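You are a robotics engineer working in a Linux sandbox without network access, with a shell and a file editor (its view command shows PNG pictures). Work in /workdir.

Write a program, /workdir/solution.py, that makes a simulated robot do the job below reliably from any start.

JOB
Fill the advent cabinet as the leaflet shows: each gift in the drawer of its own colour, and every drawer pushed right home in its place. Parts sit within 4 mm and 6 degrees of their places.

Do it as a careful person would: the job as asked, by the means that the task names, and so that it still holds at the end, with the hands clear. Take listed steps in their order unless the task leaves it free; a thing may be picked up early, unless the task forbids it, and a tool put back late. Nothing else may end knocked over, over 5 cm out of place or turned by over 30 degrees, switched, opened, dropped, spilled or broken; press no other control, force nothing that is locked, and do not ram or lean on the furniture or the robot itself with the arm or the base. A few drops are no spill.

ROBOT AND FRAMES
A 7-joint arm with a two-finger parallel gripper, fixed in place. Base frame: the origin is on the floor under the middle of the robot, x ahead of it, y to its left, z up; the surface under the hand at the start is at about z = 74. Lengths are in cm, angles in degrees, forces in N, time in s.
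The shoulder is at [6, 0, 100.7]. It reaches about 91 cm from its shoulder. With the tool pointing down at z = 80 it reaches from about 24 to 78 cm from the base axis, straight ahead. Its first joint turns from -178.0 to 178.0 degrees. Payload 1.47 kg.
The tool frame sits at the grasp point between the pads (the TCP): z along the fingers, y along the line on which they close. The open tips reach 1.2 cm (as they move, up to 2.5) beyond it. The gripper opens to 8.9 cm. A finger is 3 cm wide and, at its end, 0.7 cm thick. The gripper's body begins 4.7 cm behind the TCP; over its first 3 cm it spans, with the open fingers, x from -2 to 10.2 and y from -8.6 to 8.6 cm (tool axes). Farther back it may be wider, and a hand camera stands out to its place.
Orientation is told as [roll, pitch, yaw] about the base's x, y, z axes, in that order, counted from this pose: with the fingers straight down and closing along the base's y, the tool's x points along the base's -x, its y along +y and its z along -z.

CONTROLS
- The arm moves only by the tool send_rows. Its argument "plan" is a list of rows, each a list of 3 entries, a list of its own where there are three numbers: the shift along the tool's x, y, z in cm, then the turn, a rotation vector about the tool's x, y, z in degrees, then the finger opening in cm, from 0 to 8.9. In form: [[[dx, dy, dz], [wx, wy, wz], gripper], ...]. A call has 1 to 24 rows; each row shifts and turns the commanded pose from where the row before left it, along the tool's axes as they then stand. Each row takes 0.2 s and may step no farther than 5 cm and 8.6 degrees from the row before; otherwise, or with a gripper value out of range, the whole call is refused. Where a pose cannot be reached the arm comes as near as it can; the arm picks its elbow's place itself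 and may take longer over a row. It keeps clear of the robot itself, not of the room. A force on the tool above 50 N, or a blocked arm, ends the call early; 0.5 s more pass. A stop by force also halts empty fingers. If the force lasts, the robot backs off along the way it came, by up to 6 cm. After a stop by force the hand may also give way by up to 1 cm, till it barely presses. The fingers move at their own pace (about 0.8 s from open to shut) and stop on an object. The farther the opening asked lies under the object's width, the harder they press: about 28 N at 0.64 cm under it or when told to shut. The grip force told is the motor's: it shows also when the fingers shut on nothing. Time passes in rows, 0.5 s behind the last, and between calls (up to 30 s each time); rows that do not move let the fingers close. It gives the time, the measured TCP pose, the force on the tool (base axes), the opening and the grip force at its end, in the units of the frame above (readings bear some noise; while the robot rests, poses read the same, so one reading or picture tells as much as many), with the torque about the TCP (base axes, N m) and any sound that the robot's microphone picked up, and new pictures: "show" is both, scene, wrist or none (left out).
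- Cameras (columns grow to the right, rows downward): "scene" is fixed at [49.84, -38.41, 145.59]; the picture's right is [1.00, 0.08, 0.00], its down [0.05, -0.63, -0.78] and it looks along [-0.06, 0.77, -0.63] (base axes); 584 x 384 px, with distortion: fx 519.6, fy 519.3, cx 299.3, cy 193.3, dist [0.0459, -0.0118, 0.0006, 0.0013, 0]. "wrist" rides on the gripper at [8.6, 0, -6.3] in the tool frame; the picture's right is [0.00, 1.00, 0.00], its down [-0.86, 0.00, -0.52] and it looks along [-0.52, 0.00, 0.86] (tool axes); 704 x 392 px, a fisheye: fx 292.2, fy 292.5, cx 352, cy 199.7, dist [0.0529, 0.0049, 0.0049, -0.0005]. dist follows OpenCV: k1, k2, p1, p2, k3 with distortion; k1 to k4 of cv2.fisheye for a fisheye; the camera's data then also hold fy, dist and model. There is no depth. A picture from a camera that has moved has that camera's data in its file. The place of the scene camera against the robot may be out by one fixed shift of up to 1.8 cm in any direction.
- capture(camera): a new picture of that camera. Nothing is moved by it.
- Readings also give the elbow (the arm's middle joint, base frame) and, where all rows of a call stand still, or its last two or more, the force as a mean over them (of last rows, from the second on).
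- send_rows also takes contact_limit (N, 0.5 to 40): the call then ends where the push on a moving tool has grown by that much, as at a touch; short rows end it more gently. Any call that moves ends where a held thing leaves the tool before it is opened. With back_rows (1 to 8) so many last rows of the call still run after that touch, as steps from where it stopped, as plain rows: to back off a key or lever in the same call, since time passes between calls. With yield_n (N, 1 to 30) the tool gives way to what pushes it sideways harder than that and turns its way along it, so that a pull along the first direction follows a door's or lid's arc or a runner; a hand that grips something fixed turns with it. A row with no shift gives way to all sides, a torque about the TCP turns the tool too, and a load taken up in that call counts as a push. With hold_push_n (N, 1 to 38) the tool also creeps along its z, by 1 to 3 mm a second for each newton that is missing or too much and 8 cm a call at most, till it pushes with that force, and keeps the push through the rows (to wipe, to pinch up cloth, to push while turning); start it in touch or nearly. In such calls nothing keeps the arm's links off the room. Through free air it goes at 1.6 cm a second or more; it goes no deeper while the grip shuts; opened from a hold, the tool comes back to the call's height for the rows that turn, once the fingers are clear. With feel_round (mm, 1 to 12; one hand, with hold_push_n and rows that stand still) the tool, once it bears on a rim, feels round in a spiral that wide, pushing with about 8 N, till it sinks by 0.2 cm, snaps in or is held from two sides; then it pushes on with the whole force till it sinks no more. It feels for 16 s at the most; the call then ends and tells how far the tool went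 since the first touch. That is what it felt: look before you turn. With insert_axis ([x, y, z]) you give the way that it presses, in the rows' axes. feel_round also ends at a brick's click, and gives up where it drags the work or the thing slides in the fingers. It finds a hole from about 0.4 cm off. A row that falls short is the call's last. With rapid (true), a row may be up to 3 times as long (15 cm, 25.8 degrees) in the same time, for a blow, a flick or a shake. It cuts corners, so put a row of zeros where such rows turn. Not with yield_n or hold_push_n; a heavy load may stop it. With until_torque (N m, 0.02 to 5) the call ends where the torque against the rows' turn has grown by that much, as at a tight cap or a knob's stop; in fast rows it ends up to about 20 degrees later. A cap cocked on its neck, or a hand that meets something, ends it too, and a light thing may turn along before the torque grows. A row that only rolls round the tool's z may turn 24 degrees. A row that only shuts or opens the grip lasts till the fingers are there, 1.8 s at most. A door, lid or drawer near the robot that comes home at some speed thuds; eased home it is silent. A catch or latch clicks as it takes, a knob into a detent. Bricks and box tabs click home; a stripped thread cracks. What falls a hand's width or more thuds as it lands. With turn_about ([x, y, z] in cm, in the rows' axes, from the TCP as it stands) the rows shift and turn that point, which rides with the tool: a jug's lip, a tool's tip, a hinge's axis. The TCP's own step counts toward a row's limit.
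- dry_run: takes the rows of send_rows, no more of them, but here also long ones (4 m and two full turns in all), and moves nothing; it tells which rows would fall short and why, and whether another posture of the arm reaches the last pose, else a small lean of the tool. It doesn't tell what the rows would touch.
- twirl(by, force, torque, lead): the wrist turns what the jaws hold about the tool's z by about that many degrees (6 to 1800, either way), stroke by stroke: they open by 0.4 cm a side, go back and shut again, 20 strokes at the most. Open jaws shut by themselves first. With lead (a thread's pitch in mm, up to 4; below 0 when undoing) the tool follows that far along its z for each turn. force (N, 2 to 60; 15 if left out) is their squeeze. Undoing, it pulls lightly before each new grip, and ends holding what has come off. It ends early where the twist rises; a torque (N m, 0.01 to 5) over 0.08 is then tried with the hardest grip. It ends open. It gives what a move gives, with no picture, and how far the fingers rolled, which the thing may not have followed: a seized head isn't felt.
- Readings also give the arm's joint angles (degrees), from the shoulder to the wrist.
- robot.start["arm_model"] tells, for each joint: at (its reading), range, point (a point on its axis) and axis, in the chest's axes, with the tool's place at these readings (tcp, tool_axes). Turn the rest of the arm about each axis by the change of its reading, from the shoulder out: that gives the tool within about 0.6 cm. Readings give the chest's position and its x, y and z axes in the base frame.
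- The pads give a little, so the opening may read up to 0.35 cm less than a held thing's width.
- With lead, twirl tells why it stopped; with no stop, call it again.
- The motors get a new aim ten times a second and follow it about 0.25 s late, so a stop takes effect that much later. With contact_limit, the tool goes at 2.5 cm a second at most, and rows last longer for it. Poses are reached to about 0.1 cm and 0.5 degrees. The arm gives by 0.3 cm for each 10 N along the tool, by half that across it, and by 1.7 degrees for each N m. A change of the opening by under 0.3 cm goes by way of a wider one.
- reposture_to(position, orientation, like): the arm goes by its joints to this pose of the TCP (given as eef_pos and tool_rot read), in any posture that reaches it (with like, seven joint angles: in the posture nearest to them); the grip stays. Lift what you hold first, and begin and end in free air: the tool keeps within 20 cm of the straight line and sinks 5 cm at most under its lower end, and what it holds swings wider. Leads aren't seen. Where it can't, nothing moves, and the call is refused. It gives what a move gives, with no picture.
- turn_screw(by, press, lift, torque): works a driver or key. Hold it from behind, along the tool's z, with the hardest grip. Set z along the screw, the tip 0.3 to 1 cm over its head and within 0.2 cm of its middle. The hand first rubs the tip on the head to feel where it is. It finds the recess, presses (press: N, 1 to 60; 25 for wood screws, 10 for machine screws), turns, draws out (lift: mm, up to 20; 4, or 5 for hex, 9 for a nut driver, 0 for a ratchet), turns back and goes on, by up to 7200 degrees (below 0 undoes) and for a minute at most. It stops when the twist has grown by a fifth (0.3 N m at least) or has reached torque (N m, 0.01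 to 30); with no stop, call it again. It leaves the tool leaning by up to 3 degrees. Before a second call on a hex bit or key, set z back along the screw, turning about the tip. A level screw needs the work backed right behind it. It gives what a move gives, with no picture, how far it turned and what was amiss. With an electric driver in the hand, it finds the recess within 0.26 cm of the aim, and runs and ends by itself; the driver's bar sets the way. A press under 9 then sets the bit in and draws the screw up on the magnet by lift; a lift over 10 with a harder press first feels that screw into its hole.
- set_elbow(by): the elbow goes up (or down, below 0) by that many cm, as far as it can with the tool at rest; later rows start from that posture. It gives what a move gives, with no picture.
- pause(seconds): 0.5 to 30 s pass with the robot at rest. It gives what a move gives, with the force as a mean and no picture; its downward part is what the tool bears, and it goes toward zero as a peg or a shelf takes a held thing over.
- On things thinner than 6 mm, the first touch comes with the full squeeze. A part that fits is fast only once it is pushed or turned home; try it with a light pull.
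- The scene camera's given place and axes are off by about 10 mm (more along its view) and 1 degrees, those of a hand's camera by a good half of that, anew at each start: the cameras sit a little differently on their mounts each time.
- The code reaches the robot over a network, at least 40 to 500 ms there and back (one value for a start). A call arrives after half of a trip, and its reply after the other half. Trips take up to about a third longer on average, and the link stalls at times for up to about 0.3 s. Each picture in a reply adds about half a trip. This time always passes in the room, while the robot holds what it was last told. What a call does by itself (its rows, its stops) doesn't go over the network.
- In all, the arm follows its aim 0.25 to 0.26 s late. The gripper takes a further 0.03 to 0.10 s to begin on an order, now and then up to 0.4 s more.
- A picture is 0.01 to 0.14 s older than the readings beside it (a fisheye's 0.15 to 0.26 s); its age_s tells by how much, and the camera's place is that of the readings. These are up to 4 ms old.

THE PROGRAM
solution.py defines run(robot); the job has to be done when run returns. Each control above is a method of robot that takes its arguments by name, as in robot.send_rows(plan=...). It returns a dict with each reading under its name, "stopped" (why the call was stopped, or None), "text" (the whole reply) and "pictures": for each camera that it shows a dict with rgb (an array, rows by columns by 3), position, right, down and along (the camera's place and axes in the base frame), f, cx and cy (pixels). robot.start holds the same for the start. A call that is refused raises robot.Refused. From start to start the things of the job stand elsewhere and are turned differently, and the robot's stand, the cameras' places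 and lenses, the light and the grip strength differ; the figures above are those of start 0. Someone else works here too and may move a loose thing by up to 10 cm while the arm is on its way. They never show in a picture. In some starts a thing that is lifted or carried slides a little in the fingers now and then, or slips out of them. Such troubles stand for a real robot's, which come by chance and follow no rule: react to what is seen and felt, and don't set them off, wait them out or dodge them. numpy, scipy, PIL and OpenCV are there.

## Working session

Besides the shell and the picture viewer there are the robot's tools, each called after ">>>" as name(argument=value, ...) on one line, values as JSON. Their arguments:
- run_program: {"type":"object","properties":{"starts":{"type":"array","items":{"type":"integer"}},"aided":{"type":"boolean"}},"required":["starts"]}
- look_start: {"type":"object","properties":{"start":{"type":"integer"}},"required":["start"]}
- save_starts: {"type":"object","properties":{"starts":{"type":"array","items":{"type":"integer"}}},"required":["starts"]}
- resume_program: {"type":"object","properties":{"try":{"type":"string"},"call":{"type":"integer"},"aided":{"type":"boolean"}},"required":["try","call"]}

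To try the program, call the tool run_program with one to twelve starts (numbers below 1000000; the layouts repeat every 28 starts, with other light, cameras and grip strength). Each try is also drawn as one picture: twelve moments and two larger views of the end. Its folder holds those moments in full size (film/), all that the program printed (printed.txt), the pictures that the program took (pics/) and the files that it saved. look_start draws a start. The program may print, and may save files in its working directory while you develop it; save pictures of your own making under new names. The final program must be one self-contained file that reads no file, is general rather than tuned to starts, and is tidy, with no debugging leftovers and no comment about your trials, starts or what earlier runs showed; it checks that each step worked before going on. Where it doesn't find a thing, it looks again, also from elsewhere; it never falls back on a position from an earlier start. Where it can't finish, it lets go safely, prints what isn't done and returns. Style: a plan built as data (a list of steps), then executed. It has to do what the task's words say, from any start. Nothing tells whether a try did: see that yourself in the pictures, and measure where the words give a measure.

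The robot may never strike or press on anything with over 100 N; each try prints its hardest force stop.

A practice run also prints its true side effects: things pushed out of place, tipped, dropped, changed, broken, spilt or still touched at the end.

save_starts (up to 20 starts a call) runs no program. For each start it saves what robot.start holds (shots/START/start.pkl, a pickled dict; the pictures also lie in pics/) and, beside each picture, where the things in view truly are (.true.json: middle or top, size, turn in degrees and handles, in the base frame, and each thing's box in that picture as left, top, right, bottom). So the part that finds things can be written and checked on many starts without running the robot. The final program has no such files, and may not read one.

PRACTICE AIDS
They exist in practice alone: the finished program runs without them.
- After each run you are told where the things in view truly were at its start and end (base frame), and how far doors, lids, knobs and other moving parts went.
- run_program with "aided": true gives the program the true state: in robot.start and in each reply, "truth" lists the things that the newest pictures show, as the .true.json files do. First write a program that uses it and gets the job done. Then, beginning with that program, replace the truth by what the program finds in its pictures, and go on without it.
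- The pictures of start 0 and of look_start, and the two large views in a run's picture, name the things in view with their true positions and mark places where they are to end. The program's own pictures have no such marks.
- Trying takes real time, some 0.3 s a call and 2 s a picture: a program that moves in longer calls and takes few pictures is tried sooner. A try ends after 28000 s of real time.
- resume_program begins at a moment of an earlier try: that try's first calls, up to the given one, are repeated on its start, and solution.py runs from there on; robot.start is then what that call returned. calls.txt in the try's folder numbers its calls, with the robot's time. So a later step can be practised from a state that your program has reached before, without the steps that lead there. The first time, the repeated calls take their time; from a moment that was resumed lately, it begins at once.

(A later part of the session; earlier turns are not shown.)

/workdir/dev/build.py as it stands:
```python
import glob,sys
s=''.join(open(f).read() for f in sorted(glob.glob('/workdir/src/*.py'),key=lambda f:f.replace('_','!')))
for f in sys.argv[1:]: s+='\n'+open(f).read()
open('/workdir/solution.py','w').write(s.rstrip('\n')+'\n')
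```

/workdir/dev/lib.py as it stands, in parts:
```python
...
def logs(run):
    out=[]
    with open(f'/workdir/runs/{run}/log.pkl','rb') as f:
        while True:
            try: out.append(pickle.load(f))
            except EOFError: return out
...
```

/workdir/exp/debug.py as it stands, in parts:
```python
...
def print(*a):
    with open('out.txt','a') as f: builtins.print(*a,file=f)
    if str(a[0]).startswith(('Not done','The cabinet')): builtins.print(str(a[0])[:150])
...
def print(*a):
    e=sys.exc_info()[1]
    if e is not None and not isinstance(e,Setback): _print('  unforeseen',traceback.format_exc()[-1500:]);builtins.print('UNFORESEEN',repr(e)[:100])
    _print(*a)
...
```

>>> run_program(starts=[112,113,114,115,116,117,118,119,120,121,122,123])

```text
start 112: the program ran to its end; ended at 1373 s after 576 calls; force stops 0; side effects: none; picture: runs/029_start112/film.png
truly, at the start (base frame, cm): advent cabinet middle [33.7, 56.6, 83.5], turned 135.0 degrees; red drawer middle [14.0, 57.7, 76.7], turned -129.0 degrees; red ribbon reel middle [47.9, 15.2, 74.9], turned -153.0 degrees; green drawer middle [36.5, 28.7, 76.7], turned -45.0 degrees; green ink cube middle [57.2, 38.5, 75.8], turned 85.0 degrees; yellow drawer middle [51.8, 31.7, 76.7], turned -45.0 degrees; yellow glitter pot middle [4.6, 67.7, 75.0], turned 65.0 degrees; blue drawer middle [-1.9, 55.6, 76.4], turned -150.0 degrees; blue tiny parcel middle [15.7, 37.9, 74.9], turned -142.0 degrees; pink drawer middle [45.1, 24.9, 76.7], turned 75.0 degrees; teal drawer middle [11.7, 75.2, 76.4], turned 112.0 degrees; teal glitter pot middle [29.3, 50.8, 75.9], turned -133.0 degrees; orange drawer middle [9.0, 50.8, 76.7], turned -71.0 degrees; orange tiny parcel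 middle [32.3, 19.0, 74.9], turned -160.0 degrees; purple drawer middle [41.1, 39.6, 76.7], turned 54.0 degrees; purple ribbon reel middle [10.3, 41.0, 74.9], turned 62.0 degrees
truly, at the end (base frame, cm): advent cabinet middle [29.7, 55.1, 83.5], turned -45.0 degrees; red drawer middle [22.7, 59.4, 84.5], turned -45.0 degrees; green drawer middle [26.5, 55.7, 84.5], turned -45.0 degrees; yellow drawer middle [30.3, 51.9, 84.5], turned -45.0 degrees; blue drawer middle [34.2, 48.2, 84.5], turned -45.0 degrees; pink drawer middle [22.7, 59.5, 80.3], turned -45.0 degrees; teal drawer middle [26.6, 55.7, 80.3], turned -45.0 degrees; orange drawer middle [30.4, 51.9, 80.3], turned -45.0 degrees; purple drawer middle [34.2, 48.2, 80.3], turned -45.0 degrees; black project board middle [30.1, 47.0, 74.4], turned -45.0 degrees
find the things
stand the cabinet on the board
put the red gift into its drawer
centre the red gift
  the red drawer can't be gripped as it lies
centre the red gift
slide the red drawer into its cell
push the red drawer home
put the green gift into its drawer
centre the green gift
slide the green drawer into its cell
push the green drawer home
put the yellow gift into its drawer
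centre the yellow gift
slide the yellow drawer into its cell
push the yellow drawer home
put the blue gift into its drawer
centre the blue gift
slide the blue drawer into its cell
push the blue drawer home
put the pink gift into its drawer
centre the pink gift
slide the pink drawer into its cell
push the pink drawer home
put the teal gift into its drawer
  the teal gift slipped out of the fingers
put the teal gift into its drawer
centre the teal gift
slide the teal drawer into its cell
push the teal drawer home
put the orange gift into its drawer
centre the orange gift
slide the orange drawer into its cell
push the orange drawer home
put the purple gift into its drawer
centre the purple gift
slide the purple drawer into its cell
push the purple drawer home
check the cabinet
The cabinet is filled.

start 113: the program ran to its end; ended at 1074 s after 478 calls; force stops 0; side effects: none; picture: runs/029_start113/film.png
truly, at the start (base frame, cm): advent cabinet middle [65.6, 16.0, 83.2], turned -31.0 degrees; red drawer middle [51.9, 38.2, 76.7], turned -172.0 degrees; red ribbon reel middle [33.5, -8.9, 75.4], turned 68.0 degrees; green drawer middle [33.2, 6.8, 76.4], turned -165.0 degrees; green ink cube middle [63.9, -3.3, 75.8], turned -91.0 degrees; yellow drawer middle [51.3, -10.5, 76.7], turned -156.0 degrees; yellow glitter pot middle [40.7, 19.8, 75.9], turned 38.0 degrees; blue drawer middle [36.0, 45.1, 76.7], turned -48.0 degrees; blue tiny parcel middle [30.9, 26.3, 74.9], turned -92.0 degrees; pink drawer middle [41.6, -11.0, 76.7], turned 87.0 degrees; pink ink cube middle [43.3, 44.2, 75.8], turned 166.0 degrees; teal drawer middle [58.4, 54.4, 75.8], turned -98.0 degrees; teal glitter pot middle [45.1, 51.6, 75.0], turned 80.0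 degrees; orange drawer middle [40.0, 34.3, 76.7], turned 93.0 degrees; orange tiny parcel middle [60.2, 1.7, 75.8], turned 73.0 degrees; purple drawer middle [50.3, -0.2, 76.7], turned 97.0 degrees
truly, at the end (base frame, cm): advent cabinet middle [59.9, 20.0, 83.5], turned -90.0 degrees; red drawer middle [58.2, 28.1, 84.5], turned -90.0 degrees; green drawer middle [58.2, 22.7, 84.5], turned -90.0 degrees; yellow drawer middle [58.2, 17.3, 84.5], turned -90.0 degrees; blue drawer middle [58.2, 12.0, 84.5], turned -90.0 degrees; pink drawer middle [58.2, 28.0, 80.3], turned -90.0 degrees; teal drawer middle [58.2, 22.7, 80.3], turned -90.0 degrees; orange drawer middle [58.2, 17.2, 80.3], turned -90.0 degrees; purple drawer middle [58.2, 12.0, 80.3], turned -90.0 degrees; black project board middle [49.5, 17.0, 74.4], turned -90.0 degrees
find the things
stand the cabinet on the board
put the red gift into its drawer
centre the red gift
slide the red drawer into its cell
push the red drawer home
put the green gift into its drawer
centre the green gift
slide the green drawer into its cell
push the green drawer home
put the yellow gift into its drawer
centre the yellow gift
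slide the yellow drawer into its cell
push the yellow drawer home
put the blue gift into its drawer
centre the blue gift
slide the blue drawer into its cell
push the blue drawer home
put the pink gift into its drawer
centre the pink gift
slide the pink drawer into its cell
push the pink drawer home
put the teal gift into its drawer
centre the teal gift
slide the teal drawer into its cell
push the teal drawer home
put the orange gift into its drawer
centre the orange gift
slide the orange drawer into its cell
push the orange drawer home
put the purple gift into its drawer
centre the purple gift
slide the purple drawer into its cell
push the purple drawer home
check the cabinet
The cabinet is filled.

start 114: the program ran to its end; ended at 1096 s after 536 calls; force stops 0; side effects: none; picture: runs/029_start114/film.png
truly, at the start (base frame, cm): advent cabinet middle [40.6, 50.5, 83.5], turned -45.0 degrees; red drawer middle [24.5, 59.1, 76.7], turned -45.0 degrees; red ribbon reel middle [21.1, 41.4, 75.8], turned 29.0 degrees; green drawer middle [38.7, 25.9, 76.7], turned 127.0 degrees; green ink cube middle [51.3, 52.2, 74.9], turned -145.0 degrees; yellow drawer middle [61.1, 25.7, 76.5], turned 91.0 degrees; yellow glitter pot middle [30.3, 44.5, 75.9], turned 72.0 degrees; blue drawer middle [7.5, 55.9, 76.7], turned 80.0 degrees; blue tiny parcel middle [35.1, 32.5, 75.8], turned -160.0 degrees; pink drawer middle [44.1, 17.9, 76.7], turned 179.0 degrees; pink ink cube middle [15.0, 39.1, 75.3], turned 46.0 degrees; teal drawer middle [18.3, 65.3, 76.7], turned -45.0 degrees; teal glitter pot middle [15.5, 71.1, 75.0], turned 5.0 degrees; orange drawer middle [18.2, 49.1, 76.7], turned 56.0 degrees; orange tiny parcel middle [39.7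, 34.6, 75.8], turned 50.0 degrees; purple drawer middle [54.1, 35.7, 76.7], turned 134.0 degrees
truly, at the end (base frame, cm): advent cabinet middle [39.3, 49.5, 83.5], turned -45.0 degrees; red drawer middle [32.4, 53.9, 84.5], turned -45.0 degrees; green drawer middle [36.1, 50.2, 84.5], turned -45.0 degrees; yellow drawer middle [40.0, 46.4, 84.5], turned -45.0 degrees; blue drawer middle [43.7, 42.6, 84.5], turned -45.0 degrees; pink drawer middle [32.4, 54.0, 80.3], turned -45.0 degrees; teal drawer middle [18.3, 65.3, 76.7], turned -45.0 degrees; teal glitter pot middle [15.5, 71.1, 75.0], turned 5.0 degrees; orange drawer middle [40.0, 46.4, 80.3], turned -45.0 degrees; purple drawer middle [43.8, 42.6, 80.3], turned -45.0 degrees; black project board middle [33.6, 43.5, 74.4], turned -45.0 degrees
find the things
stand the cabinet on the board
put the red gift into its drawer
centre the red gift
slide the red drawer into its cell
push the red drawer home
put the green gift into its drawer
centre the green gift
slide the green drawer into its cell
push the green drawer home
put the yellow gift into its drawer
  the fingers didn't close squarely on the yellow gift
put the yellow gift into its drawer
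centre the yellow gift
slide the yellow drawer into its cell
push the yellow drawer home
put the blue gift into its drawer
centre the blue gift
slide the blue drawer into its cell
push the blue drawer home
put the pink gift into its drawer
centre the pink gift
slide the pink drawer into its cell
push the pink drawer home
put the teal gift into its drawer
  the teal gift can't be gripped as it lies
put the teal gift into its drawer
  the teal gift can't be gripped as it lies
put the teal gift into its drawer
  the teal gift can't be gripped as it lies
put the teal gift into its drawer
  the teal gift can't be gripped as it lies
put the teal gift into its drawer
  the teal gift can't be gripped as it lies
put the teal gift into its drawer
  the teal gift can't be gripped as it lies
put the teal gift into its drawer
  the teal gift can't be gripped as it lies
put the orange gift into its drawer
centre the orange gift
slide the orange drawer into its cell
  the orange drawer slipped out of the fingers
put the orange gift into its drawer
centre the orange gift
slide the orange drawer into its cell
push the orange drawer home
put the purple gift into its drawer
centre the purple gift
slide the purple drawer into its cell
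push the purple drawer home
check the cabinet
put the teal gift into its drawer
  the teal gift can't be gripped as it lies
put the teal gift into its drawer
  the teal gift can't be gripped as it lies
put the teal gift into its drawer
  the teal gift can't be gripped as it lies
put the teal gift into its drawer
  the teal gift can't be gripped as it lies
put the teal gift into its drawer
  the teal gift can't be gripped as it lies
Not done: put the teal gift into its drawer; centre the teal gift; slide the teal drawer into its cell; push the teal drawer home

start 115: the program ran to its end; ended at 1190 s after 588 calls; force stops 0; side effects: none; picture: runs/029_start115/film.png
truly, at the start (base frame, cm): advent cabinet middle [33.1, 60.5, 83.2], turned -125.0 degrees; red drawer middle [17.4, 59.1, 76.7], turned -45.0 degrees; red ribbon reel middle [33.0, 41.5, 75.8], turned 76.0 degrees; green drawer middle [29.2, 24.4, 76.7], turned 138.0 degrees; green ink cube middle [23.1, 63.4, 75.8], turned -37.0 degrees; yellow drawer middle [48.9, 28.0, 76.7], turned -90.0 degrees; yellow glitter pot middle [19.3, 27.9, 75.4], turned -127.0 degrees; blue drawer middle [-6.1, 72.4, 75.8], turned -110.0 degrees; blue tiny parcel middle [14.7, 47.1, 75.8], turned -92.0 degrees; pink drawer middle [39.1, 19.0, 76.7], turned -45.0 degrees; pink ink cube middle [26.2, 33.1, 75.8], turned 71.0 degrees; teal drawer middle [7.1, 68.4, 76.7], turned -15.0 degrees; teal glitter pot middle [3.1, 41.0, 75.2], turned -43.0 degrees; orange drawer middle [6.1, 52.9, 76.7], turned 70.0 degrees; orange tiny parcel middle [25.4, 46.6, 75.8], turned 126.0 degrees; purple drawer middle [42.1, 34.4, 76.7], turned -45.0 degrees
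truly, at the end (base frame, cm): advent cabinet middle [34.0, 51.2, 83.5], turned -47.0 degrees; red drawer middle [27.2, 55.9, 84.5], turned -47.0 degrees; green drawer middle [30.9, 51.9, 84.5], turned -47.0 degrees; yellow drawer middle [34.5, 48.1, 84.5], turned -47.0 degrees; blue drawer middle [38.2, 44.2, 84.5], turned -47.0 degrees; pink drawer middle [27.3, 55.9, 80.3], turned -47.0 degrees; teal drawer middle [30.9, 51.9, 80.3], turned -47.0 degrees; orange drawer middle [34.5, 48.1, 80.3], turned -47.0 degrees; purple drawer middle [38.3, 44.1, 80.3], turned -47.0 degrees; black project board middle [26.5, 43.5, 74.4], turned -45.0 degrees
find the things
stand the cabinet on the board
put the red gift into its drawer
centre the red gift
slide the red drawer into its cell
push the red drawer home
push the red drawer home
put the green gift into its drawer
  the green gift slipped out of the fingers
put the green gift into its drawer
centre the green gift
slide the green drawer into its cell
push the green drawer home
put the yellow gift into its drawer
centre the yellow gift
slide the yellow drawer into its cell
push the yellow drawer home
put the blue gift into its drawer
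centre the blue gift
slide the blue drawer into its cell
push the blue drawer home
put the pink gift into its drawer
  the pink drawer touched down too early
put the pink gift into its drawer
  the pink gift slipped out of the fingers
put the pink gift into its drawer
centre the pink gift
slide the pink drawer into its cell
push the pink drawer home
put the teal gift into its drawer
centre the teal gift
slide the teal drawer into its cell
push the teal drawer home
put the orange gift into its drawer
centre the orange gift
slide the orange drawer into its cell
push the orange drawer home
put the purple gift into its drawer
centre the purple gift
slide the purple drawer into its cell
push the purple drawer home
check the cabinet
The cabinet is filled.

start 116: the program ran to its end; ended at 1063 s after 496 calls; force stops 0; side effects: none; picture: runs/029_start116/film.png
truly, at the start (base frame, cm): advent cabinet middle [33.7, 54.2, 83.5], turned 0.0 degrees; red drawer middle [16.2, 48.9, 76.7], turned 0.0 degrees; red ribbon reel middle [39.8, 63.6, 74.9], turned 165.0 degrees; green drawer middle [51.1, 35.7, 76.7], turned 0.0 degrees; green ink cube middle [21.6, 28.1, 75.3], turned 178.0 degrees; yellow drawer middle [63.7, 45.6, 76.7], turned -47.0 degrees; yellow glitter pot middle [5.6, 68.2, 75.0], turned -96.0 degrees; blue drawer middle [5.7, 39.2, 76.7], turned 63.0 degrees; blue tiny parcel middle [50.1, 42.2, 75.8], turned -102.0 degrees; pink drawer middle [64.8, 29.3, 76.7], turned -94.0 degrees; pink ink cube middle [56.2, 50.9, 75.8], turned 9.0 degrees; teal drawer middle [7.5, 49.0, 76.7], turned 0.0 degrees; teal glitter pot middle [33.7, 45.3, 75.9], turned 9.0 degrees; orange drawer middle [18.7, 37.5, 76.7], turned 18.0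 degrees; orange tiny parcel middle [23.7, 44.7, 75.8], turned -167.0 degrees; purple drawer middle [51.2, 48.7, 76.7], turned 0.0 degrees
truly, at the end (base frame, cm): advent cabinet middle [33.7, 54.2, 83.5], turned 0.0 degrees; red drawer middle [25.7, 52.5, 84.5], turned 0.0 degrees; green drawer middle [31.0, 52.5, 84.5], turned 0.0 degrees; yellow drawer middle [36.3, 52.4, 84.5], turned 0.0 degrees; blue drawer middle [41.7, 52.4, 84.5], turned -1.0 degrees; pink drawer middle [25.7, 52.5, 80.3], turned 0.0 degrees; teal drawer middle [31.0, 52.5, 80.3], turned 0.0 degrees; orange drawer middle [36.4, 52.5, 80.3], turned 0.0 degrees; purple drawer middle [41.7, 52.4, 80.3], turned 0.0 degrees; black project board middle [33.7, 44.2, 74.4], turned 0.0 degrees
find the things
stand the cabinet on the board
put the red gift into its drawer
centre the red gift
slide the red drawer into its cell
push the red drawer home
put the green gift into its drawer
centre the green gift
slide the green drawer into its cell
push the green drawer home
put the yellow gift into its drawer
centre the yellow gift
centre the yellow gift
slide the yellow drawer into its cell
push the yellow drawer home
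put the blue gift into its drawer
centre the blue gift
slide the blue drawer into its cell
push the blue drawer home
put the pink gift into its drawer
centre the pink gift
slide the pink drawer into its cell
push the pink drawer home
put the teal gift into its drawer
centre the teal gift
slide the teal drawer into its cell
push the teal drawer home
put the orange gift into its drawer
centre the orange gift
slide the orange drawer into its cell
push the orange drawer home
put the purple gift into its drawer
centre the purple gift
slide the purple drawer into its cell
push the purple drawer home
check the cabinet
The cabinet is filled.

start 117: the program ran to its end; ended at 949 s after 476 calls; force stops 0; side effects: none; picture: runs/029_start117/film.png
truly, at the start (base frame, cm): advent cabinet middle [43.7, 57.9, 83.3], turned 39.0 degrees; red drawer middle [30.9, 60.9, 76.7], turned 121.0 degrees; red ribbon reel middle [23.2, 63.8, 75.8], turned -54.0 degrees; green drawer middle [47.5, 26.6, 76.7], turned 76.0 degrees; green ink cube middle [40.2, 42.6, 75.8], turned 141.0 degrees; yellow drawer middle [63.2, 30.0, 76.7], turned 5.0 degrees; yellow glitter pot middle [47.2, 41.4, 75.9], turned -60.0 degrees; blue drawer middle [8.3, 57.8, 76.4], turned 97.0 degrees; blue tiny parcel middle [57.5, 44.1, 75.8], turned -108.0 degrees; pink drawer middle [50.2, 15.0, 76.7], turned -47.0 degrees; pink ink cube middle [35.9, 34.9, 75.8], turned -123.0 degrees; teal drawer middle [24.4, 79.4, 75.8], turned 69.0 degrees; teal glitter pot middle [29.8, 30.2, 75.0], turned -73.0 degrees; orange drawer middle [19.8, 47.5, 76.7], turned 16.0 degrees; orange tiny parcel middle [72.9, 16.1, 74.9], turned -124.0 degrees; purple drawer middle [53.3,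 34.3, 76.7], turned -50.0 degrees
truly, at the end (base frame, cm): advent cabinet middle [40.1, 55.6, 83.5], turned -44.0 degrees; red drawer middle [33.1, 59.8, 84.5], turned -44.0 degrees; green drawer middle [36.9, 56.1, 84.5], turned -44.0 degrees; yellow drawer middle [40.7, 52.5, 84.5], turned -44.0 degrees; blue drawer middle [44.5, 48.7, 84.5], turned -45.0 degrees; pink drawer middle [33.1, 59.9, 80.3], turned -44.0 degrees; teal drawer middle [36.9, 56.1, 80.3], turned -44.0 degrees; orange drawer middle [40.8, 52.4, 80.3], turned -44.0 degrees; purple drawer middle [44.6, 48.7, 80.3], turned -44.0 degrees; black project board middle [40.7, 43.5, 74.4], turned -45.0 degrees
find the things
stand the cabinet on the board
put the red gift into its drawer
centre the red gift
slide the red drawer into its cell
push the red drawer home
put the green gift into its drawer
centre the green gift
slide the green drawer into its cell
push the green drawer home
put the yellow gift into its drawer
centre the yellow gift
slide the yellow drawer into its cell
push the yellow drawer home
put the blue gift into its drawer
centre the blue gift
slide the blue drawer into its cell
push the blue drawer home
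put the pink gift into its drawer
centre the pink gift
slide the pink drawer into its cell
push the pink drawer home
put the teal gift into its drawer
centre the teal gift
slide the teal drawer into its cell
push the teal drawer home
put the orange gift into its drawer
centre the orange gift
slide the orange drawer into its cell
push the orange drawer home
put the purple gift into its drawer
centre the purple gift
slide the purple drawer into its cell
push the purple drawer home
check the cabinet
The cabinet is filled.

start 118: the program ran to its end; ended at 1126 s after 573 calls; force stops 0; side effects: none; picture: runs/029_start118/film.png
truly, at the start (base frame, cm): advent cabinet middle [41.3, 48.7, 83.3], turned -117.0 degrees; red drawer middle [22.3, 50.3, 76.7], turned 14.0 degrees; red ribbon reel middle [35.0, 10.8, 74.9], turned -37.0 degrees; green drawer middle [40.8, 20.8, 76.7], turned 145.0 degrees; green ink cube middle [58.5, 29.1, 75.8], turned -141.0 degrees; yellow drawer middle [53.5, 15.5, 76.7], turned -44.0 degrees; yellow glitter pot middle [2.9, 62.0, 75.0], turned -5.0 degrees; blue drawer middle [9.1, 49.0, 76.7], turned -45.0 degrees; blue tiny parcel middle [37.5, 29.6, 75.8], turned 121.0 degrees; pink drawer middle [41.5, 7.0, 76.7], turned 102.0 degrees; pink ink cube middle [47.7, 33.5, 75.8], turned 1.0 degrees; teal drawer middle [14.7, 60.0, 76.7], turned -91.0 degrees; teal glitter pot middle [6.7, 40.5, 75.4], turned 139.0 degrees; orange drawer middle [15.6, 41.3, 76.7], turned -174.0 degrees; orange tiny parcel middle [24.6, 22.8, 75.5], turned -172.0 degrees; purple drawer middle [49.2, 27.3, 76.7], turned -45.0 degrees
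truly, at the end (base frame, cm): advent cabinet middle [39.2, 42.0, 83.5], turned -45.0 degrees; red drawer middle [32.2, 46.4, 84.5], turned -45.0 degrees; green drawer middle [36.1, 42.6, 84.5], turned -45.0 degrees; yellow drawer middle [39.9, 38.8, 84.5], turned -45.0 degrees; blue drawer middle [43.7, 35.0, 84.5], turned -45.0 degrees; pink drawer middle [32.3, 46.4, 80.3], turned -45.0 degrees; teal drawer middle [36.1, 42.7, 80.3], turned -45.0 degrees; orange drawer middle [39.9, 38.8, 80.3], turned -45.0 degrees; purple drawer middle [43.6, 35.1, 80.3], turned -45.0 degrees; black project board middle [33.6, 36.4, 74.4], turned -45.0 degrees
find the things
stand the cabinet on the board
put the red gift into its drawer
centre the red gift
slide the red drawer into its cell
push the red drawer home
put the green gift into its drawer
centre the green gift
slide the green drawer into its cell
  the green drawer slipped out of the fingers
put the green gift into its drawer
centre the green gift
slide the green drawer into its cell
push the green drawer home
put the yellow gift into its drawer
centre the yellow gift
slide the yellow drawer into its cell
push the yellow drawer home
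put the blue gift into its drawer
centre the blue gift
slide the blue drawer into its cell
push the blue drawer home
put the pink gift into its drawer
centre the pink gift
slide the pink drawer into its cell
push the pink drawer home
put the teal gift into its drawer
centre the teal gift
slide the teal drawer into its cell
push the teal drawer home
put the orange gift into its drawer
  the orange drawer slipped out of the fingers
put the orange gift into its drawer
centre the orange gift
slide the orange drawer into its cell
push the orange drawer home
put the purple gift into its drawer
centre the purple gift
slide the purple drawer into its cell
push the purple drawer home
check the cabinet
The cabinet is filled.

start 119: the program ran to its end; ended at 1351 s after 557 calls; force stops 0; side effects: none; picture: runs/029_start119/film.png
truly, at the start (base frame, cm): advent cabinet middle [39.1, 47.8, 83.3], turned 49.0 degrees; red drawer middle [14.7, 53.9, 76.7], turned 103.0 degrees; red ribbon reel middle [46.5, 21.7, 75.8], turned -164.0 degrees; green drawer middle [31.6, 22.9, 76.7], turned -1.0 degrees; green ink cube middle [21.7, 44.9, 75.8], turned -103.0 degrees; yellow drawer middle [55.7, 29.2, 76.7], turned -154.0 degrees; yellow glitter pot middle [29.2, 64.3, 75.0], turned 125.0 degrees; blue drawer middle [-4.3, 60.0, 75.8], turned 36.0 degrees; blue tiny parcel middle [19.1, 25.3, 74.9], turned 74.0 degrees; pink drawer middle [42.0, 13.1, 76.7], turned -51.0 degrees; pink ink cube middle [18.4, 41.2, 75.8], turned -41.0 degrees; teal drawer middle [11.5, 75.7, 75.8], turned 87.0 degrees; teal glitter pot middle [34.3, 60.0, 75.0], turned -135.0 degrees; orange drawer middle [7.4, 44.5, 76.7], turned 127.0 degrees; orange tiny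 parcel middle [34.2, 31.7, 75.8], turned -63.0 degrees; purple drawer middle [46.4, 36.2, 76.7], turned -87.0 degrees
truly, at the end (base frame, cm): advent cabinet middle [35.8, 45.6, 83.5], turned -46.0 degrees; red drawer middle [28.9, 50.1, 84.5], turned -46.0 degrees; green drawer middle [32.6, 46.3, 84.5], turned -46.0 degrees; yellow drawer middle [55.7, 29.2, 76.7], turned -154.0 degrees; yellow glitter pot middle [64.5, 61.3, 75.2], turned 51.0 degrees; blue drawer middle [40.0, 38.6, 84.5], turned -46.0 degrees; pink drawer middle [28.9, 50.2, 80.3], turned -46.0 degrees; teal drawer middle [32.7, 46.3, 80.3], turned -46.0 degrees; orange drawer middle [36.4, 42.5, 80.3], turned -46.0 degrees; purple drawer middle [40.0, 38.7, 80.3], turned -46.0 degrees; black project board middle [30.1, 40.0, 74.4], turned -45.0 degrees
find the things
stand the cabinet on the board
put the red gift into its drawer
centre the red gift
slide the red drawer into its cell
push the red drawer home
put the green gift into its drawer
centre the green gift
slide the green drawer into its cell
push the green drawer home
put the yellow gift into its drawer
  the yellow gift slipped out of the fingers
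put the yellow gift into its drawer
  the yellow gift can't be gripped as it lies
put the yellow gift into its drawer
  the yellow gift can't be gripped as it lies
put the yellow gift into its drawer
  the yellow gift can't be gripped as it lies
put the yellow gift into its drawer
  the yellow gift can't be gripped as it lies
put the yellow gift into its drawer
  the yellow gift can't be gripped as it lies
put the yellow gift into its drawer
  the yellow gift can't be gripped as it lies
put the blue gift into its drawer
centre the blue gift
slide the blue drawer into its cell
push the blue drawer home
put the pink gift into its drawer
centre the pink gift
slide the pink drawer into its cell
push the pink drawer home
put the teal gift into its drawer
centre the teal gift
slide the teal drawer into its cell
push the teal drawer home
put the orange gift into its drawer
centre the orange gift
slide the orange drawer into its cell
push the orange drawer home
put the purple gift into its drawer
centre the purple gift
slide the purple drawer into its cell
push the purple drawer home
check the cabinet
put the yellow gift into its drawer
  the yellow gift can't be gripped as it lies
put the yellow gift into its drawer
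  the yellow gift can't be gripped as it lies
put the yellow gift into its drawer
  the yellow gift can't be gripped as it lies
put the yellow gift into its drawer
  the yellow gift can't be gripped as it lies
put the yellow gift into its drawer
  the yellow gift can't be gripped as it lies
Not done: put the yellow gift into its drawer; centre the yellow gift; slide the yellow drawer into its cell; push the yellow drawer home

start 120: the program ran to its end; ended at 1257 s after 648 calls; force stops 0; side effects: none; picture: runs/029_start120/film.png
truly, at the start (base frame, cm): advent cabinet middle [61.8, 44.1, 83.1], turned 76.0 degrees; red drawer middle [37.0, 38.9, 76.7], turned 55.0 degrees; red ribbon reel middle [45.1, 7.8, 74.9], turned 41.0 degrees; green drawer middle [52.3, 11.0, 76.7], turned 136.0 degrees; green ink cube middle [56.4, 19.1, 75.8], turned 36.0 degrees; yellow drawer middle [70.6, 11.2, 76.7], turned 109.0 degrees; yellow glitter pot middle [16.3, 37.2, 75.0], turned -149.0 degrees; blue drawer middle [13.2, 46.4, 75.8], turned 112.0 degrees; blue tiny parcel middle [43.0, 21.0, 75.8], turned -46.0 degrees; pink drawer middle [54.4, 0.6, 76.5], turned 17.0 degrees; pink ink cube middle [43.6, 30.1, 75.8], turned -115.0 degrees; teal drawer middle [36.5, 58.3, 76.7], turned 23.0 degrees; teal glitter pot middle [53.2, 24.7, 75.9], turned 150.0 degrees; orange drawer middle [24.7, 41.5, 76.7], turned -31.0 degrees; orange tiny parcel middle [39.0, 16.0, 75.4], turned 91.0 degrees; purple drawer middle [65.8, 21.0, 76.7], turned -65.0 degrees
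truly, at the end (base frame, cm): advent cabinet middle [56.5, 36.5, 83.5], turned -47.0 degrees; red drawer middle [49.7, 41.1, 84.5], turned -47.0 degrees; green drawer middle [53.4, 37.2, 84.5], turned -47.0 degrees; yellow drawer middle [57.0, 33.3, 84.5], turned -47.0 degrees; blue drawer middle [60.6, 29.5, 84.5], turned -47.0 degrees; pink drawer middle [49.7, 41.2, 80.3], turned -47.0 degrees; teal drawer middle [53.4, 37.2, 80.3], turned -47.0 degrees; orange drawer middle [57.1, 33.4, 80.3], turned -47.0 degrees; purple drawer middle [60.7, 29.4, 80.3], turned -47.0 degrees; black project board middle [49.0, 28.9, 74.4], turned -45.0 degrees
find the things
stand the cabinet on the board
put the red gift into its drawer
  the red gift slipped out of the fingers
put the red gift into its drawer
centre the red gift
slide the red drawer into its cell
push the red drawer home
put the green gift into its drawer
centre the green gift
slide the green drawer into its cell
push the green drawer home
put the yellow gift into its drawer
centre the yellow gift
slide the yellow drawer into its cell
push the yellow drawer home
put the blue gift into its drawer
centre the blue gift
slide the blue drawer into its cell
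push the blue drawer home
put the pink gift into its drawer
  the fingers didn't close squarely on the pink gift
put the pink gift into its drawer
centre the pink gift
slide the pink drawer into its cell
  the pink drawer slipped out of the fingers
put the pink gift into its drawer
centre the pink gift
slide the pink drawer into its cell
push the pink drawer home
push the pink drawer home
put the teal gift into its drawer
centre the teal gift
slide the teal drawer into its cell
push the teal drawer home
put the orange gift into its drawer
centre the orange gift
slide the orange drawer into its cell
push the orange drawer home
put the purple gift into its drawer
centre the purple gift
slide the purple drawer into its cell
push the purple drawer home
check the cabinet
The cabinet is filled.

start 121: the program ran to its end; ended at 1058 s after 473 calls; force stops 0; side effects: none; picture: runs/029_start121/film.png
truly, at the start (base frame, cm): advent cabinet middle [54.8, 29.3, 83.5], turned -45.0 degrees; red drawer middle [38.6, 37.9, 76.7], turned -45.0 degrees; red ribbon reel middle [47.9, 25.2, 75.8], turned -72.0 degrees; green drawer middle [54.2, 4.0, 76.7], turned -45.0 degrees; green ink cube middle [53.2, 19.2, 75.8], turned -55.0 degrees; yellow drawer middle [69.5, 7.0, 76.7], turned -45.0 degrees; yellow glitter pot middle [41.8, 24.4, 75.9], turned 71.0 degrees; blue drawer middle [25.5, 46.7, 76.3], turned -40.0 degrees; blue tiny parcel middle [45.5, 18.1, 75.8], turned 134.0 degrees; pink drawer middle [58.9, -7.8, 76.7], turned -42.0 degrees; pink ink cube middle [72.7, -4.3, 74.9], turned -153.0 degrees; teal drawer middle [32.5, 44.1, 76.7], turned -45.0 degrees; teal glitter pot middle [35.2, 61.6, 75.0], turned -63.0 degrees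; orange drawer middle [24.5, 33.4, 76.7], turned -122.0 degrees; orange tiny parcel middle [24.1, 23.5, 75.5], turned 108.0 degrees; purple drawer middle [63.4, 13.2, 76.7], turned -45.0 degrees
truly, at the end (base frame, cm): advent cabinet middle [54.9, 29.4, 83.5], turned -44.0 degrees; red drawer middle [47.9, 33.7, 84.5], turned -44.0 degrees; green drawer middle [51.7, 29.9, 84.5], turned -44.0 degrees; yellow drawer middle [55.5, 26.3, 84.5], turned -44.0 degrees; blue drawer middle [59.3, 22.5, 84.5], turned -45.0 degrees; pink drawer middle [47.9, 33.7, 80.3], turned -44.0 degrees; teal drawer middle [51.7, 30.0, 80.3], turned -44.0 degrees; orange drawer middle [55.5, 26.3, 80.3], turned -44.0 degrees; purple drawer middle [59.3, 22.5, 80.3], turned -44.0 degrees; black project board middle [47.7, 22.3, 74.4], turned -45.0 degrees
find the things
stand the cabinet on the board
put the red gift into its drawer
centre the red gift
slide the red drawer into its cell
push the red drawer home
put the green gift into its drawer
centre the green gift
slide the green drawer into its cell
push the green drawer home
put the yellow gift into its drawer
centre the yellow gift
slide the yellow drawer into its cell
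push the yellow drawer home
put the blue gift into its drawer
centre the blue gift
slide the blue drawer into its cell
push the blue drawer home
put the pink gift into its drawer
centre the pink gift
slide the pink drawer into its cell
push the pink drawer home
put the teal gift into its drawer
centre the teal gift
slide the teal drawer into its cell
push the teal drawer home
put the orange gift into its drawer
centre the orange gift
slide the orange drawer into its cell
push the orange drawer home
put the purple gift into its drawer
centre the purple gift
slide the purple drawer into its cell
push the purple drawer home
check the cabinet
The cabinet is filled.

start 122: the program ran to its end; ended at 1183 s after 573 calls; force stops 0; side effects: none; picture: runs/029_start122/film.png
truly, at the start (base frame, cm): advent cabinet middle [54.8, 36.4, 83.5], turned -45.0 degrees; red drawer middle [38.6, 45.0, 76.7], turned -45.0 degrees; red ribbon reel middle [12.4, 46.0, 74.9], turned 48.0 degrees; green drawer middle [48.4, 6.1, 76.6], turned 101.0 degrees; green ink cube middle [55.0, -2.9, 75.2], turned 126.0 degrees; yellow drawer middle [72.0, 17.0, 76.7], turned 128.0 degrees; yellow glitter pot middle [26.8, 27.5, 75.4], turned -140.0 degrees; blue drawer middle [21.0, 49.0, 76.3], turned -137.0 degrees; blue tiny parcel middle [37.9, 29.3, 75.8], turned 110.0 degrees; pink drawer middle [60.3, 4.9, 76.7], turned -45.0 degrees; pink ink cube middle [56.6, 10.7, 75.8], turned 150.0 degrees; teal drawer middle [24.1, 61.4, 75.8], turned -74.0 degrees; teal glitter pot middle [48.1, 53.0, 75.0], turned -114.0 degrees; orange drawer middle [29.5, 39.4, 76.7], turned 114.0 degrees; orange tiny parcel middle [41.6, 32.9, 75.8], turned 136.0 degrees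; purple drawer middle [59.0, 17.2, 76.7], turned -113.0 degrees
truly, at the end (base frame, cm): advent cabinet middle [54.8, 36.4, 83.5], turned -45.0 degrees; red drawer middle [47.8, 40.9, 84.5], turned -45.0 degrees; green drawer middle [51.7, 37.0, 84.5], turned -45.0 degrees; yellow drawer middle [55.5, 33.2, 84.5], turned -45.0 degrees; blue drawer middle [59.2, 29.5, 84.5], turned -45.0 degrees; pink drawer middle [47.8, 40.8, 80.3], turned -45.0 degrees; teal drawer middle [51.7, 37.0, 80.3], turned -45.0 degrees; orange drawer middle [55.4, 33.3, 80.3], turned -45.0 degrees; purple drawer middle [59.2, 29.5, 80.3], turned -45.0 degrees; black project board middle [47.7, 29.3, 74.4], turned -45.0 degrees
find the things
stand the cabinet on the board
put the red gift into its drawer
centre the red gift
slide the red drawer into its cell
push the red drawer home
put the green gift into its drawer
  the green drawer slipped out of the fingers
put the green gift into its drawer
centre the green gift
slide the green drawer into its cell
  the green drawer slipped out of the fingers
put the green gift into its drawer
centre the green gift
slide the green drawer into its cell
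push the green drawer home
put the yellow gift into its drawer
centre the yellow gift
slide the yellow drawer into its cell
push the yellow drawer home
put the blue gift into its drawer
  the blue drawer slipped out of the fingers
put the blue gift into its drawer
centre the blue gift
slide the blue drawer into its cell
push the blue drawer home
put the pink gift into its drawer
centre the pink gift
slide the pink drawer into its cell
push the pink drawer home
put the teal gift into its drawer
centre the teal gift
slide the teal drawer into its cell
push the teal drawer home
put the orange gift into its drawer
  the orange gift slipped out of the fingers
put the orange gift into its drawer
centre the orange gift
slide the orange drawer into its cell
push the orange drawer home
put the purple gift into its drawer
  the purple drawer touched down too early
put the purple gift into its drawer
centre the purple gift
slide the purple drawer into its cell
push the purple drawer home
check the cabinet
The cabinet is filled.

start 123: the program ran to its end; ended at 1098 s after 495 calls; force stops 0; side effects: none; picture: runs/029_start123/film.png
truly, at the start (base frame, cm): advent cabinet middle [41.4, 61.7, 83.3], turned -89.0 degrees; red drawer middle [24.5, 66.2, 76.7], turned -45.0 degrees; red ribbon reel middle [29.0, 32.8, 75.5], turned -151.0 degrees; green drawer middle [37.0, 41.2, 76.7], turned -119.0 degrees; green ink cube middle [43.5, 21.7, 75.8], turned 60.0 degrees; yellow drawer middle [58.1, 39.3, 76.7], turned 156.0 degrees; yellow glitter pot middle [11.7, 67.5, 75.9], turned -63.0 degrees; blue drawer middle [2.6, 68.4, 76.2], turned -87.0 degrees; blue tiny parcel middle [8.6, 63.4, 75.8], turned -117.0 degrees; pink drawer middle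 [46.5, 28.6, 76.7], turned -51.0 degrees; pink ink cube middle [28.7, 72.3, 75.8], turned -138.0 degrees; teal drawer middle [22.7, 77.3, 76.7], turned -149.0 degrees; teal glitter pot middle [11.0, 47.7, 75.0], turned 49.0 degrees; orange drawer middle [15.5, 58.0, 76.7], turned -36.0 degrees; orange tiny parcel middle [18.5, 46.4, 75.8], turned 4.0 degrees; purple drawer middle [49.2, 45.2, 76.7], turned -83.0 degrees
truly, at the end (base frame, cm): advent cabinet middle [41.0, 58.1, 83.5], turned -45.0 degrees; red drawer middle [34.1, 62.5, 84.5], turned -45.0 degrees; green drawer middle [37.8, 58.8, 84.5], turned -45.0 degrees; yellow drawer middle [41.6, 55.0, 84.5], turned -45.0 degrees; blue drawer middle [45.4, 51.1, 84.5], turned -45.0 degrees; pink drawer middle [34.1, 62.5, 80.3], turned -45.0 degrees; teal drawer middle [37.9, 58.7, 80.3], turned -45.0 degrees; orange drawer middle [41.6, 54.9, 80.3], turned -45.0 degrees; purple drawer middle [45.4, 51.1, 80.3], turned -45.0 degrees; black project board middle [33.6, 50.6, 74.4], turned -45.0 degrees
find the things
stand the cabinet on the board
put the red gift into its drawer
centre the red gift
slide the red drawer into its cell
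push the red drawer home
put the green gift into its drawer
centre the green gift
slide the green drawer into its cell
push the green drawer home
put the yellow gift into its drawer
centre the yellow gift
slide the yellow drawer into its cell
push the yellow drawer home
put the blue gift into its drawer
centre the blue gift
slide the blue drawer into its cell
push the blue drawer home
put the pink gift into its drawer
centre the pink gift
slide the pink drawer into its cell
push the pink drawer home
put the teal gift into its drawer
centre the teal gift
slide the teal drawer into its cell
push the teal drawer home
put the orange gift into its drawer
centre the orange gift
slide the orange drawer into its cell
push the orange drawer home
put the purple gift into its drawer
centre the purple gift
slide the purple drawer into its cell
push the purple drawer home
check the cabinet
The cabinet is filled.
```

```bash
cd /workdir; cp solution.py bak/solution_029.py; rm -rf bak/src8; cp -r src bak/src8; python dev/build.py exp/debug.py; cat exp/survey_only.py exp/resume.py
```

```text
def make_plan(): return [Step("find the things", Job.survey, Job.is_surveyed, (), ())]

_init=Job.__init__
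def _restore(j,robot):
    robot.start.update(_S['start']);_init(j,robot);w=j.world;N={t.name:t for t in w.things}
    for n,(T,h) in _S['state'].items(): N[n].put(T)
    for n,(T,h) in _S['state'].items():
        if h and h!='arm': N[n].put(T,N[h])
        if T is None: N[n].lost_at=j.arm.pose[:3,3]*(1,1,0)+(0,0,80);j.given_up.add(N[n])
    w.camera.gain=_S['gain'];w.camera.mount=_S['mount'];j.stand=w.cabinet.pose;j.arm.grip=j.arm.opening
    j.centred={c for c in w.gifts if j.is_slid_in(c)}
Job.__init__=_restore
```

>>> run_program(starts=[114,119], aided=true)

```text
start 114: the program ran to its end; ended at 1108 s after 538 calls; force stops 0; side effects: none; picture: runs/030_start114/film.png
truly, at the start (base frame, cm): advent cabinet middle [40.6, 50.5, 83.5], turned -45.0 degrees; red drawer middle [24.5, 59.1, 76.7], turned -45.0 degrees; red ribbon reel middle [21.1, 41.4, 75.8], turned 29.0 degrees; green drawer middle [38.7, 25.9, 76.7], turned 127.0 degrees; green ink cube middle [51.3, 52.2, 74.9], turned -145.0 degrees; yellow drawer middle [61.1, 25.7, 76.5], turned 91.0 degrees; yellow glitter pot middle [30.3, 44.5, 75.9], turned 72.0 degrees; blue drawer middle [7.5, 55.9, 76.7], turned 80.0 degrees; blue tiny parcel middle [35.1, 32.5, 75.8], turned -160.0 degrees; pink drawer middle [44.1, 17.9, 76.7], turned 179.0 degrees; pink ink cube middle [15.0, 39.1, 75.3], turned 46.0 degrees; teal drawer middle [18.3, 65.3, 76.7], turned -45.0 degrees; teal glitter pot middle [15.5, 71.1, 75.0], turned 5.0 degrees; orange drawer middle [18.2, 49.1, 76.7], turned 56.0 degrees; orange tiny parcel middle [39.7, 34.6, 75.8], turned 50.0 degrees; purple drawer middle [54.1, 35.7, 76.7], turned 134.0 degrees
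truly, at the end (base frame, cm): advent cabinet middle [39.2, 49.3, 83.5], turned -44.0 degrees; red drawer middle [32.2, 53.7, 84.5], turned -44.0 degrees; green drawer middle [35.9, 49.9, 84.5], turned -44.0 degrees; yellow drawer middle [39.8, 46.2, 84.5], turned -44.0 degrees; blue drawer middle [43.6, 42.5, 84.5], turned -44.0 degrees; pink drawer middle [32.2, 53.7, 80.3], turned -44.0 degrees; teal drawer middle [18.3, 65.3, 76.7], turned -45.0 degrees; teal glitter pot middle [15.5, 71.1, 75.0], turned 5.0 degrees; orange drawer middle [39.9, 46.1, 80.3], turned -44.0 degrees; purple drawer middle [43.7, 42.5, 80.3], turned -44.0 degrees; black project board middle [33.6, 43.5, 74.4], turned -45.0 degrees
Not done: put the teal gift into its drawer; centre the teal gift; slide the teal drawer into its cell; push the teal drawer home

start 119: the program ran to its end; ended at 1343 s after 546 calls; force stops 0; side effects: none; picture: runs/030_start119/film.png
truly, at the start (base frame, cm): advent cabinet middle [39.1, 47.8, 83.3], turned 49.0 degrees; red drawer middle [14.7, 53.9, 76.7], turned 103.0 degrees; red ribbon reel middle [46.5, 21.7, 75.8], turned -164.0 degrees; green drawer middle [31.6, 22.9, 76.7], turned -1.0 degrees; green ink cube middle [21.7, 44.9, 75.8], turned -103.0 degrees; yellow drawer middle [55.7, 29.2, 76.7], turned -154.0 degrees; yellow glitter pot middle [29.2, 64.3, 75.0], turned 125.0 degrees; blue drawer middle [-4.3, 60.0, 75.8], turned 36.0 degrees; blue tiny parcel middle [19.1, 25.3, 74.9], turned 74.0 degrees; pink drawer middle [42.0, 13.1, 76.7], turned -51.0 degrees; pink ink cube middle [18.4, 41.2, 75.8], turned -41.0 degrees; teal drawer middle [11.5, 75.7, 75.8], turned 87.0 degrees; teal glitter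 pot middle [34.3, 60.0, 75.0], turned -135.0 degrees; orange drawer middle [7.4, 44.5, 76.7], turned 127.0 degrees; orange tiny parcel middle [34.2, 31.7, 75.8], turned -63.0 degrees; purple drawer middle [46.4, 36.2, 76.7], turned -87.0 degrees
truly, at the end (base frame, cm): advent cabinet middle [41.7, 43.1, 83.5], turned -45.0 degrees; red drawer middle [34.8, 47.4, 84.5], turned -45.0 degrees; green drawer middle [38.5, 43.7, 84.5], turned -45.0 degrees; yellow drawer middle [42.4, 39.9, 84.5], turned -45.0 degrees; blue drawer middle [46.1, 36.1, 84.5], turned -45.0 degrees; pink drawer middle [34.8, 47.5, 80.3], turned -45.0 degrees; teal drawer middle [38.6, 43.7, 80.3], turned -45.0 degrees; orange drawer middle [42.4, 40.0, 80.3], turned -45.0 degrees; purple drawer middle [46.2, 36.1, 80.3], turned -45.0 degrees; black project board middle [30.1, 40.0, 74.4], turned -45.0 degrees
The cabinet is filled.
```

View /workdir/runs/029_start119/film.png

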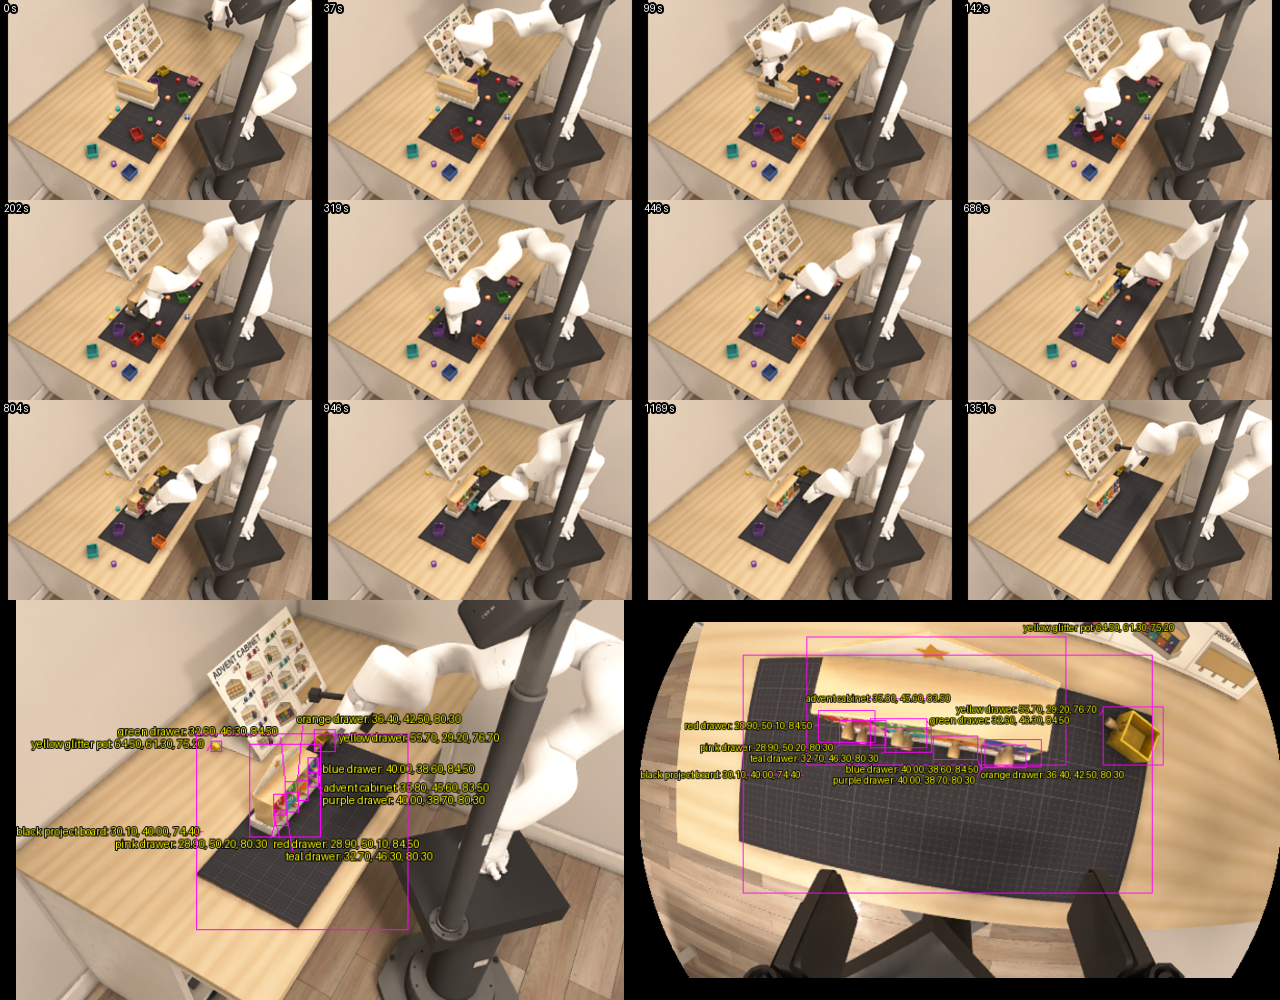

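```bash
cd /workdir; python dev/build.py; grep -nE 'teal|cam ' runs/030_start114/out.txt | cut -c1-200 | head -8; grep -vE '^    ' runs/030_start119/out.txt | grep '^  '; cd dev; cat > z1.py <<'E'
from lib import *
L=logs('030_start114');last=None
for k,l in enumerate(L):
    T=l['state']['teal gift'][0]
    if T is not None and (last is None or np.abs(T-last).max()>.05): print(k,l['tag'],T[:3,3],T[2,:3])
    last=T
print(L[10]['state']['leaflet'][0][:3,3])
E
python z1.py; sed -n '/^def find_blob/,/^def board_margin/p' ../src/d_search.py
```

```text
7:    [7 c18] cam [ 8.37 -0.38 -7.59] [-24.33 -25.06  87.16] missing [] odd [('yellow drawer', 14), ('pink gift', 23)]
125:put the teal gift into its drawer
126:  the teal gift can't be gripped as it lies
127:put the teal gift into its drawer
128:  the teal gift can't be gripped as it lies
129:put the teal gift into its drawer
130:  the teal gift can't be gripped as it lies
131:put the teal gift into its drawer
  the purple drawer touched down too early
  the pink gift slipped out of the fingers
  the fingers didn't close squarely on the teal drawer
  the teal drawer slipped out of the fingers
  the orange gift has slid in the fingers
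7 survey>search>views_from [16.45 71.06 75.  ] [0. 0. 1.]
[72.34 32.03 74.  ]
def find_blob(part, views, others):
    """Where the views best agree on a patch of a part's colour and size, and how well it is filled."""
    covering = [t for t in others if t.shape in (CABINET, LEAFLET) or t.colour == part.colour]
    seen = votes(part.paint, BOARD_Z - 0.2 + part.shape.high[2], views, covering, 56)
    fill = cv2.GaussianBlur(seen, (0, 0), 3.2 if part.shape is DRAWER else 1.4)
    if part.shape is not DRAWER:
        fill -= 0.7 * cv2.GaussianBlur(seen, (0, 0), 4.5)
    return GRID.reshape(-1, 2)[fill.argmax()], fill.max()


def board_margin(board, points):
```

>>> save_starts(starts=[114,119])

```text
shots/114: start.pkl, pics/000_scene.true.json, pics/000_wrist.true.json
shots/119: start.pkl, pics/000_scene.true.json, pics/000_wrist.true.json
```

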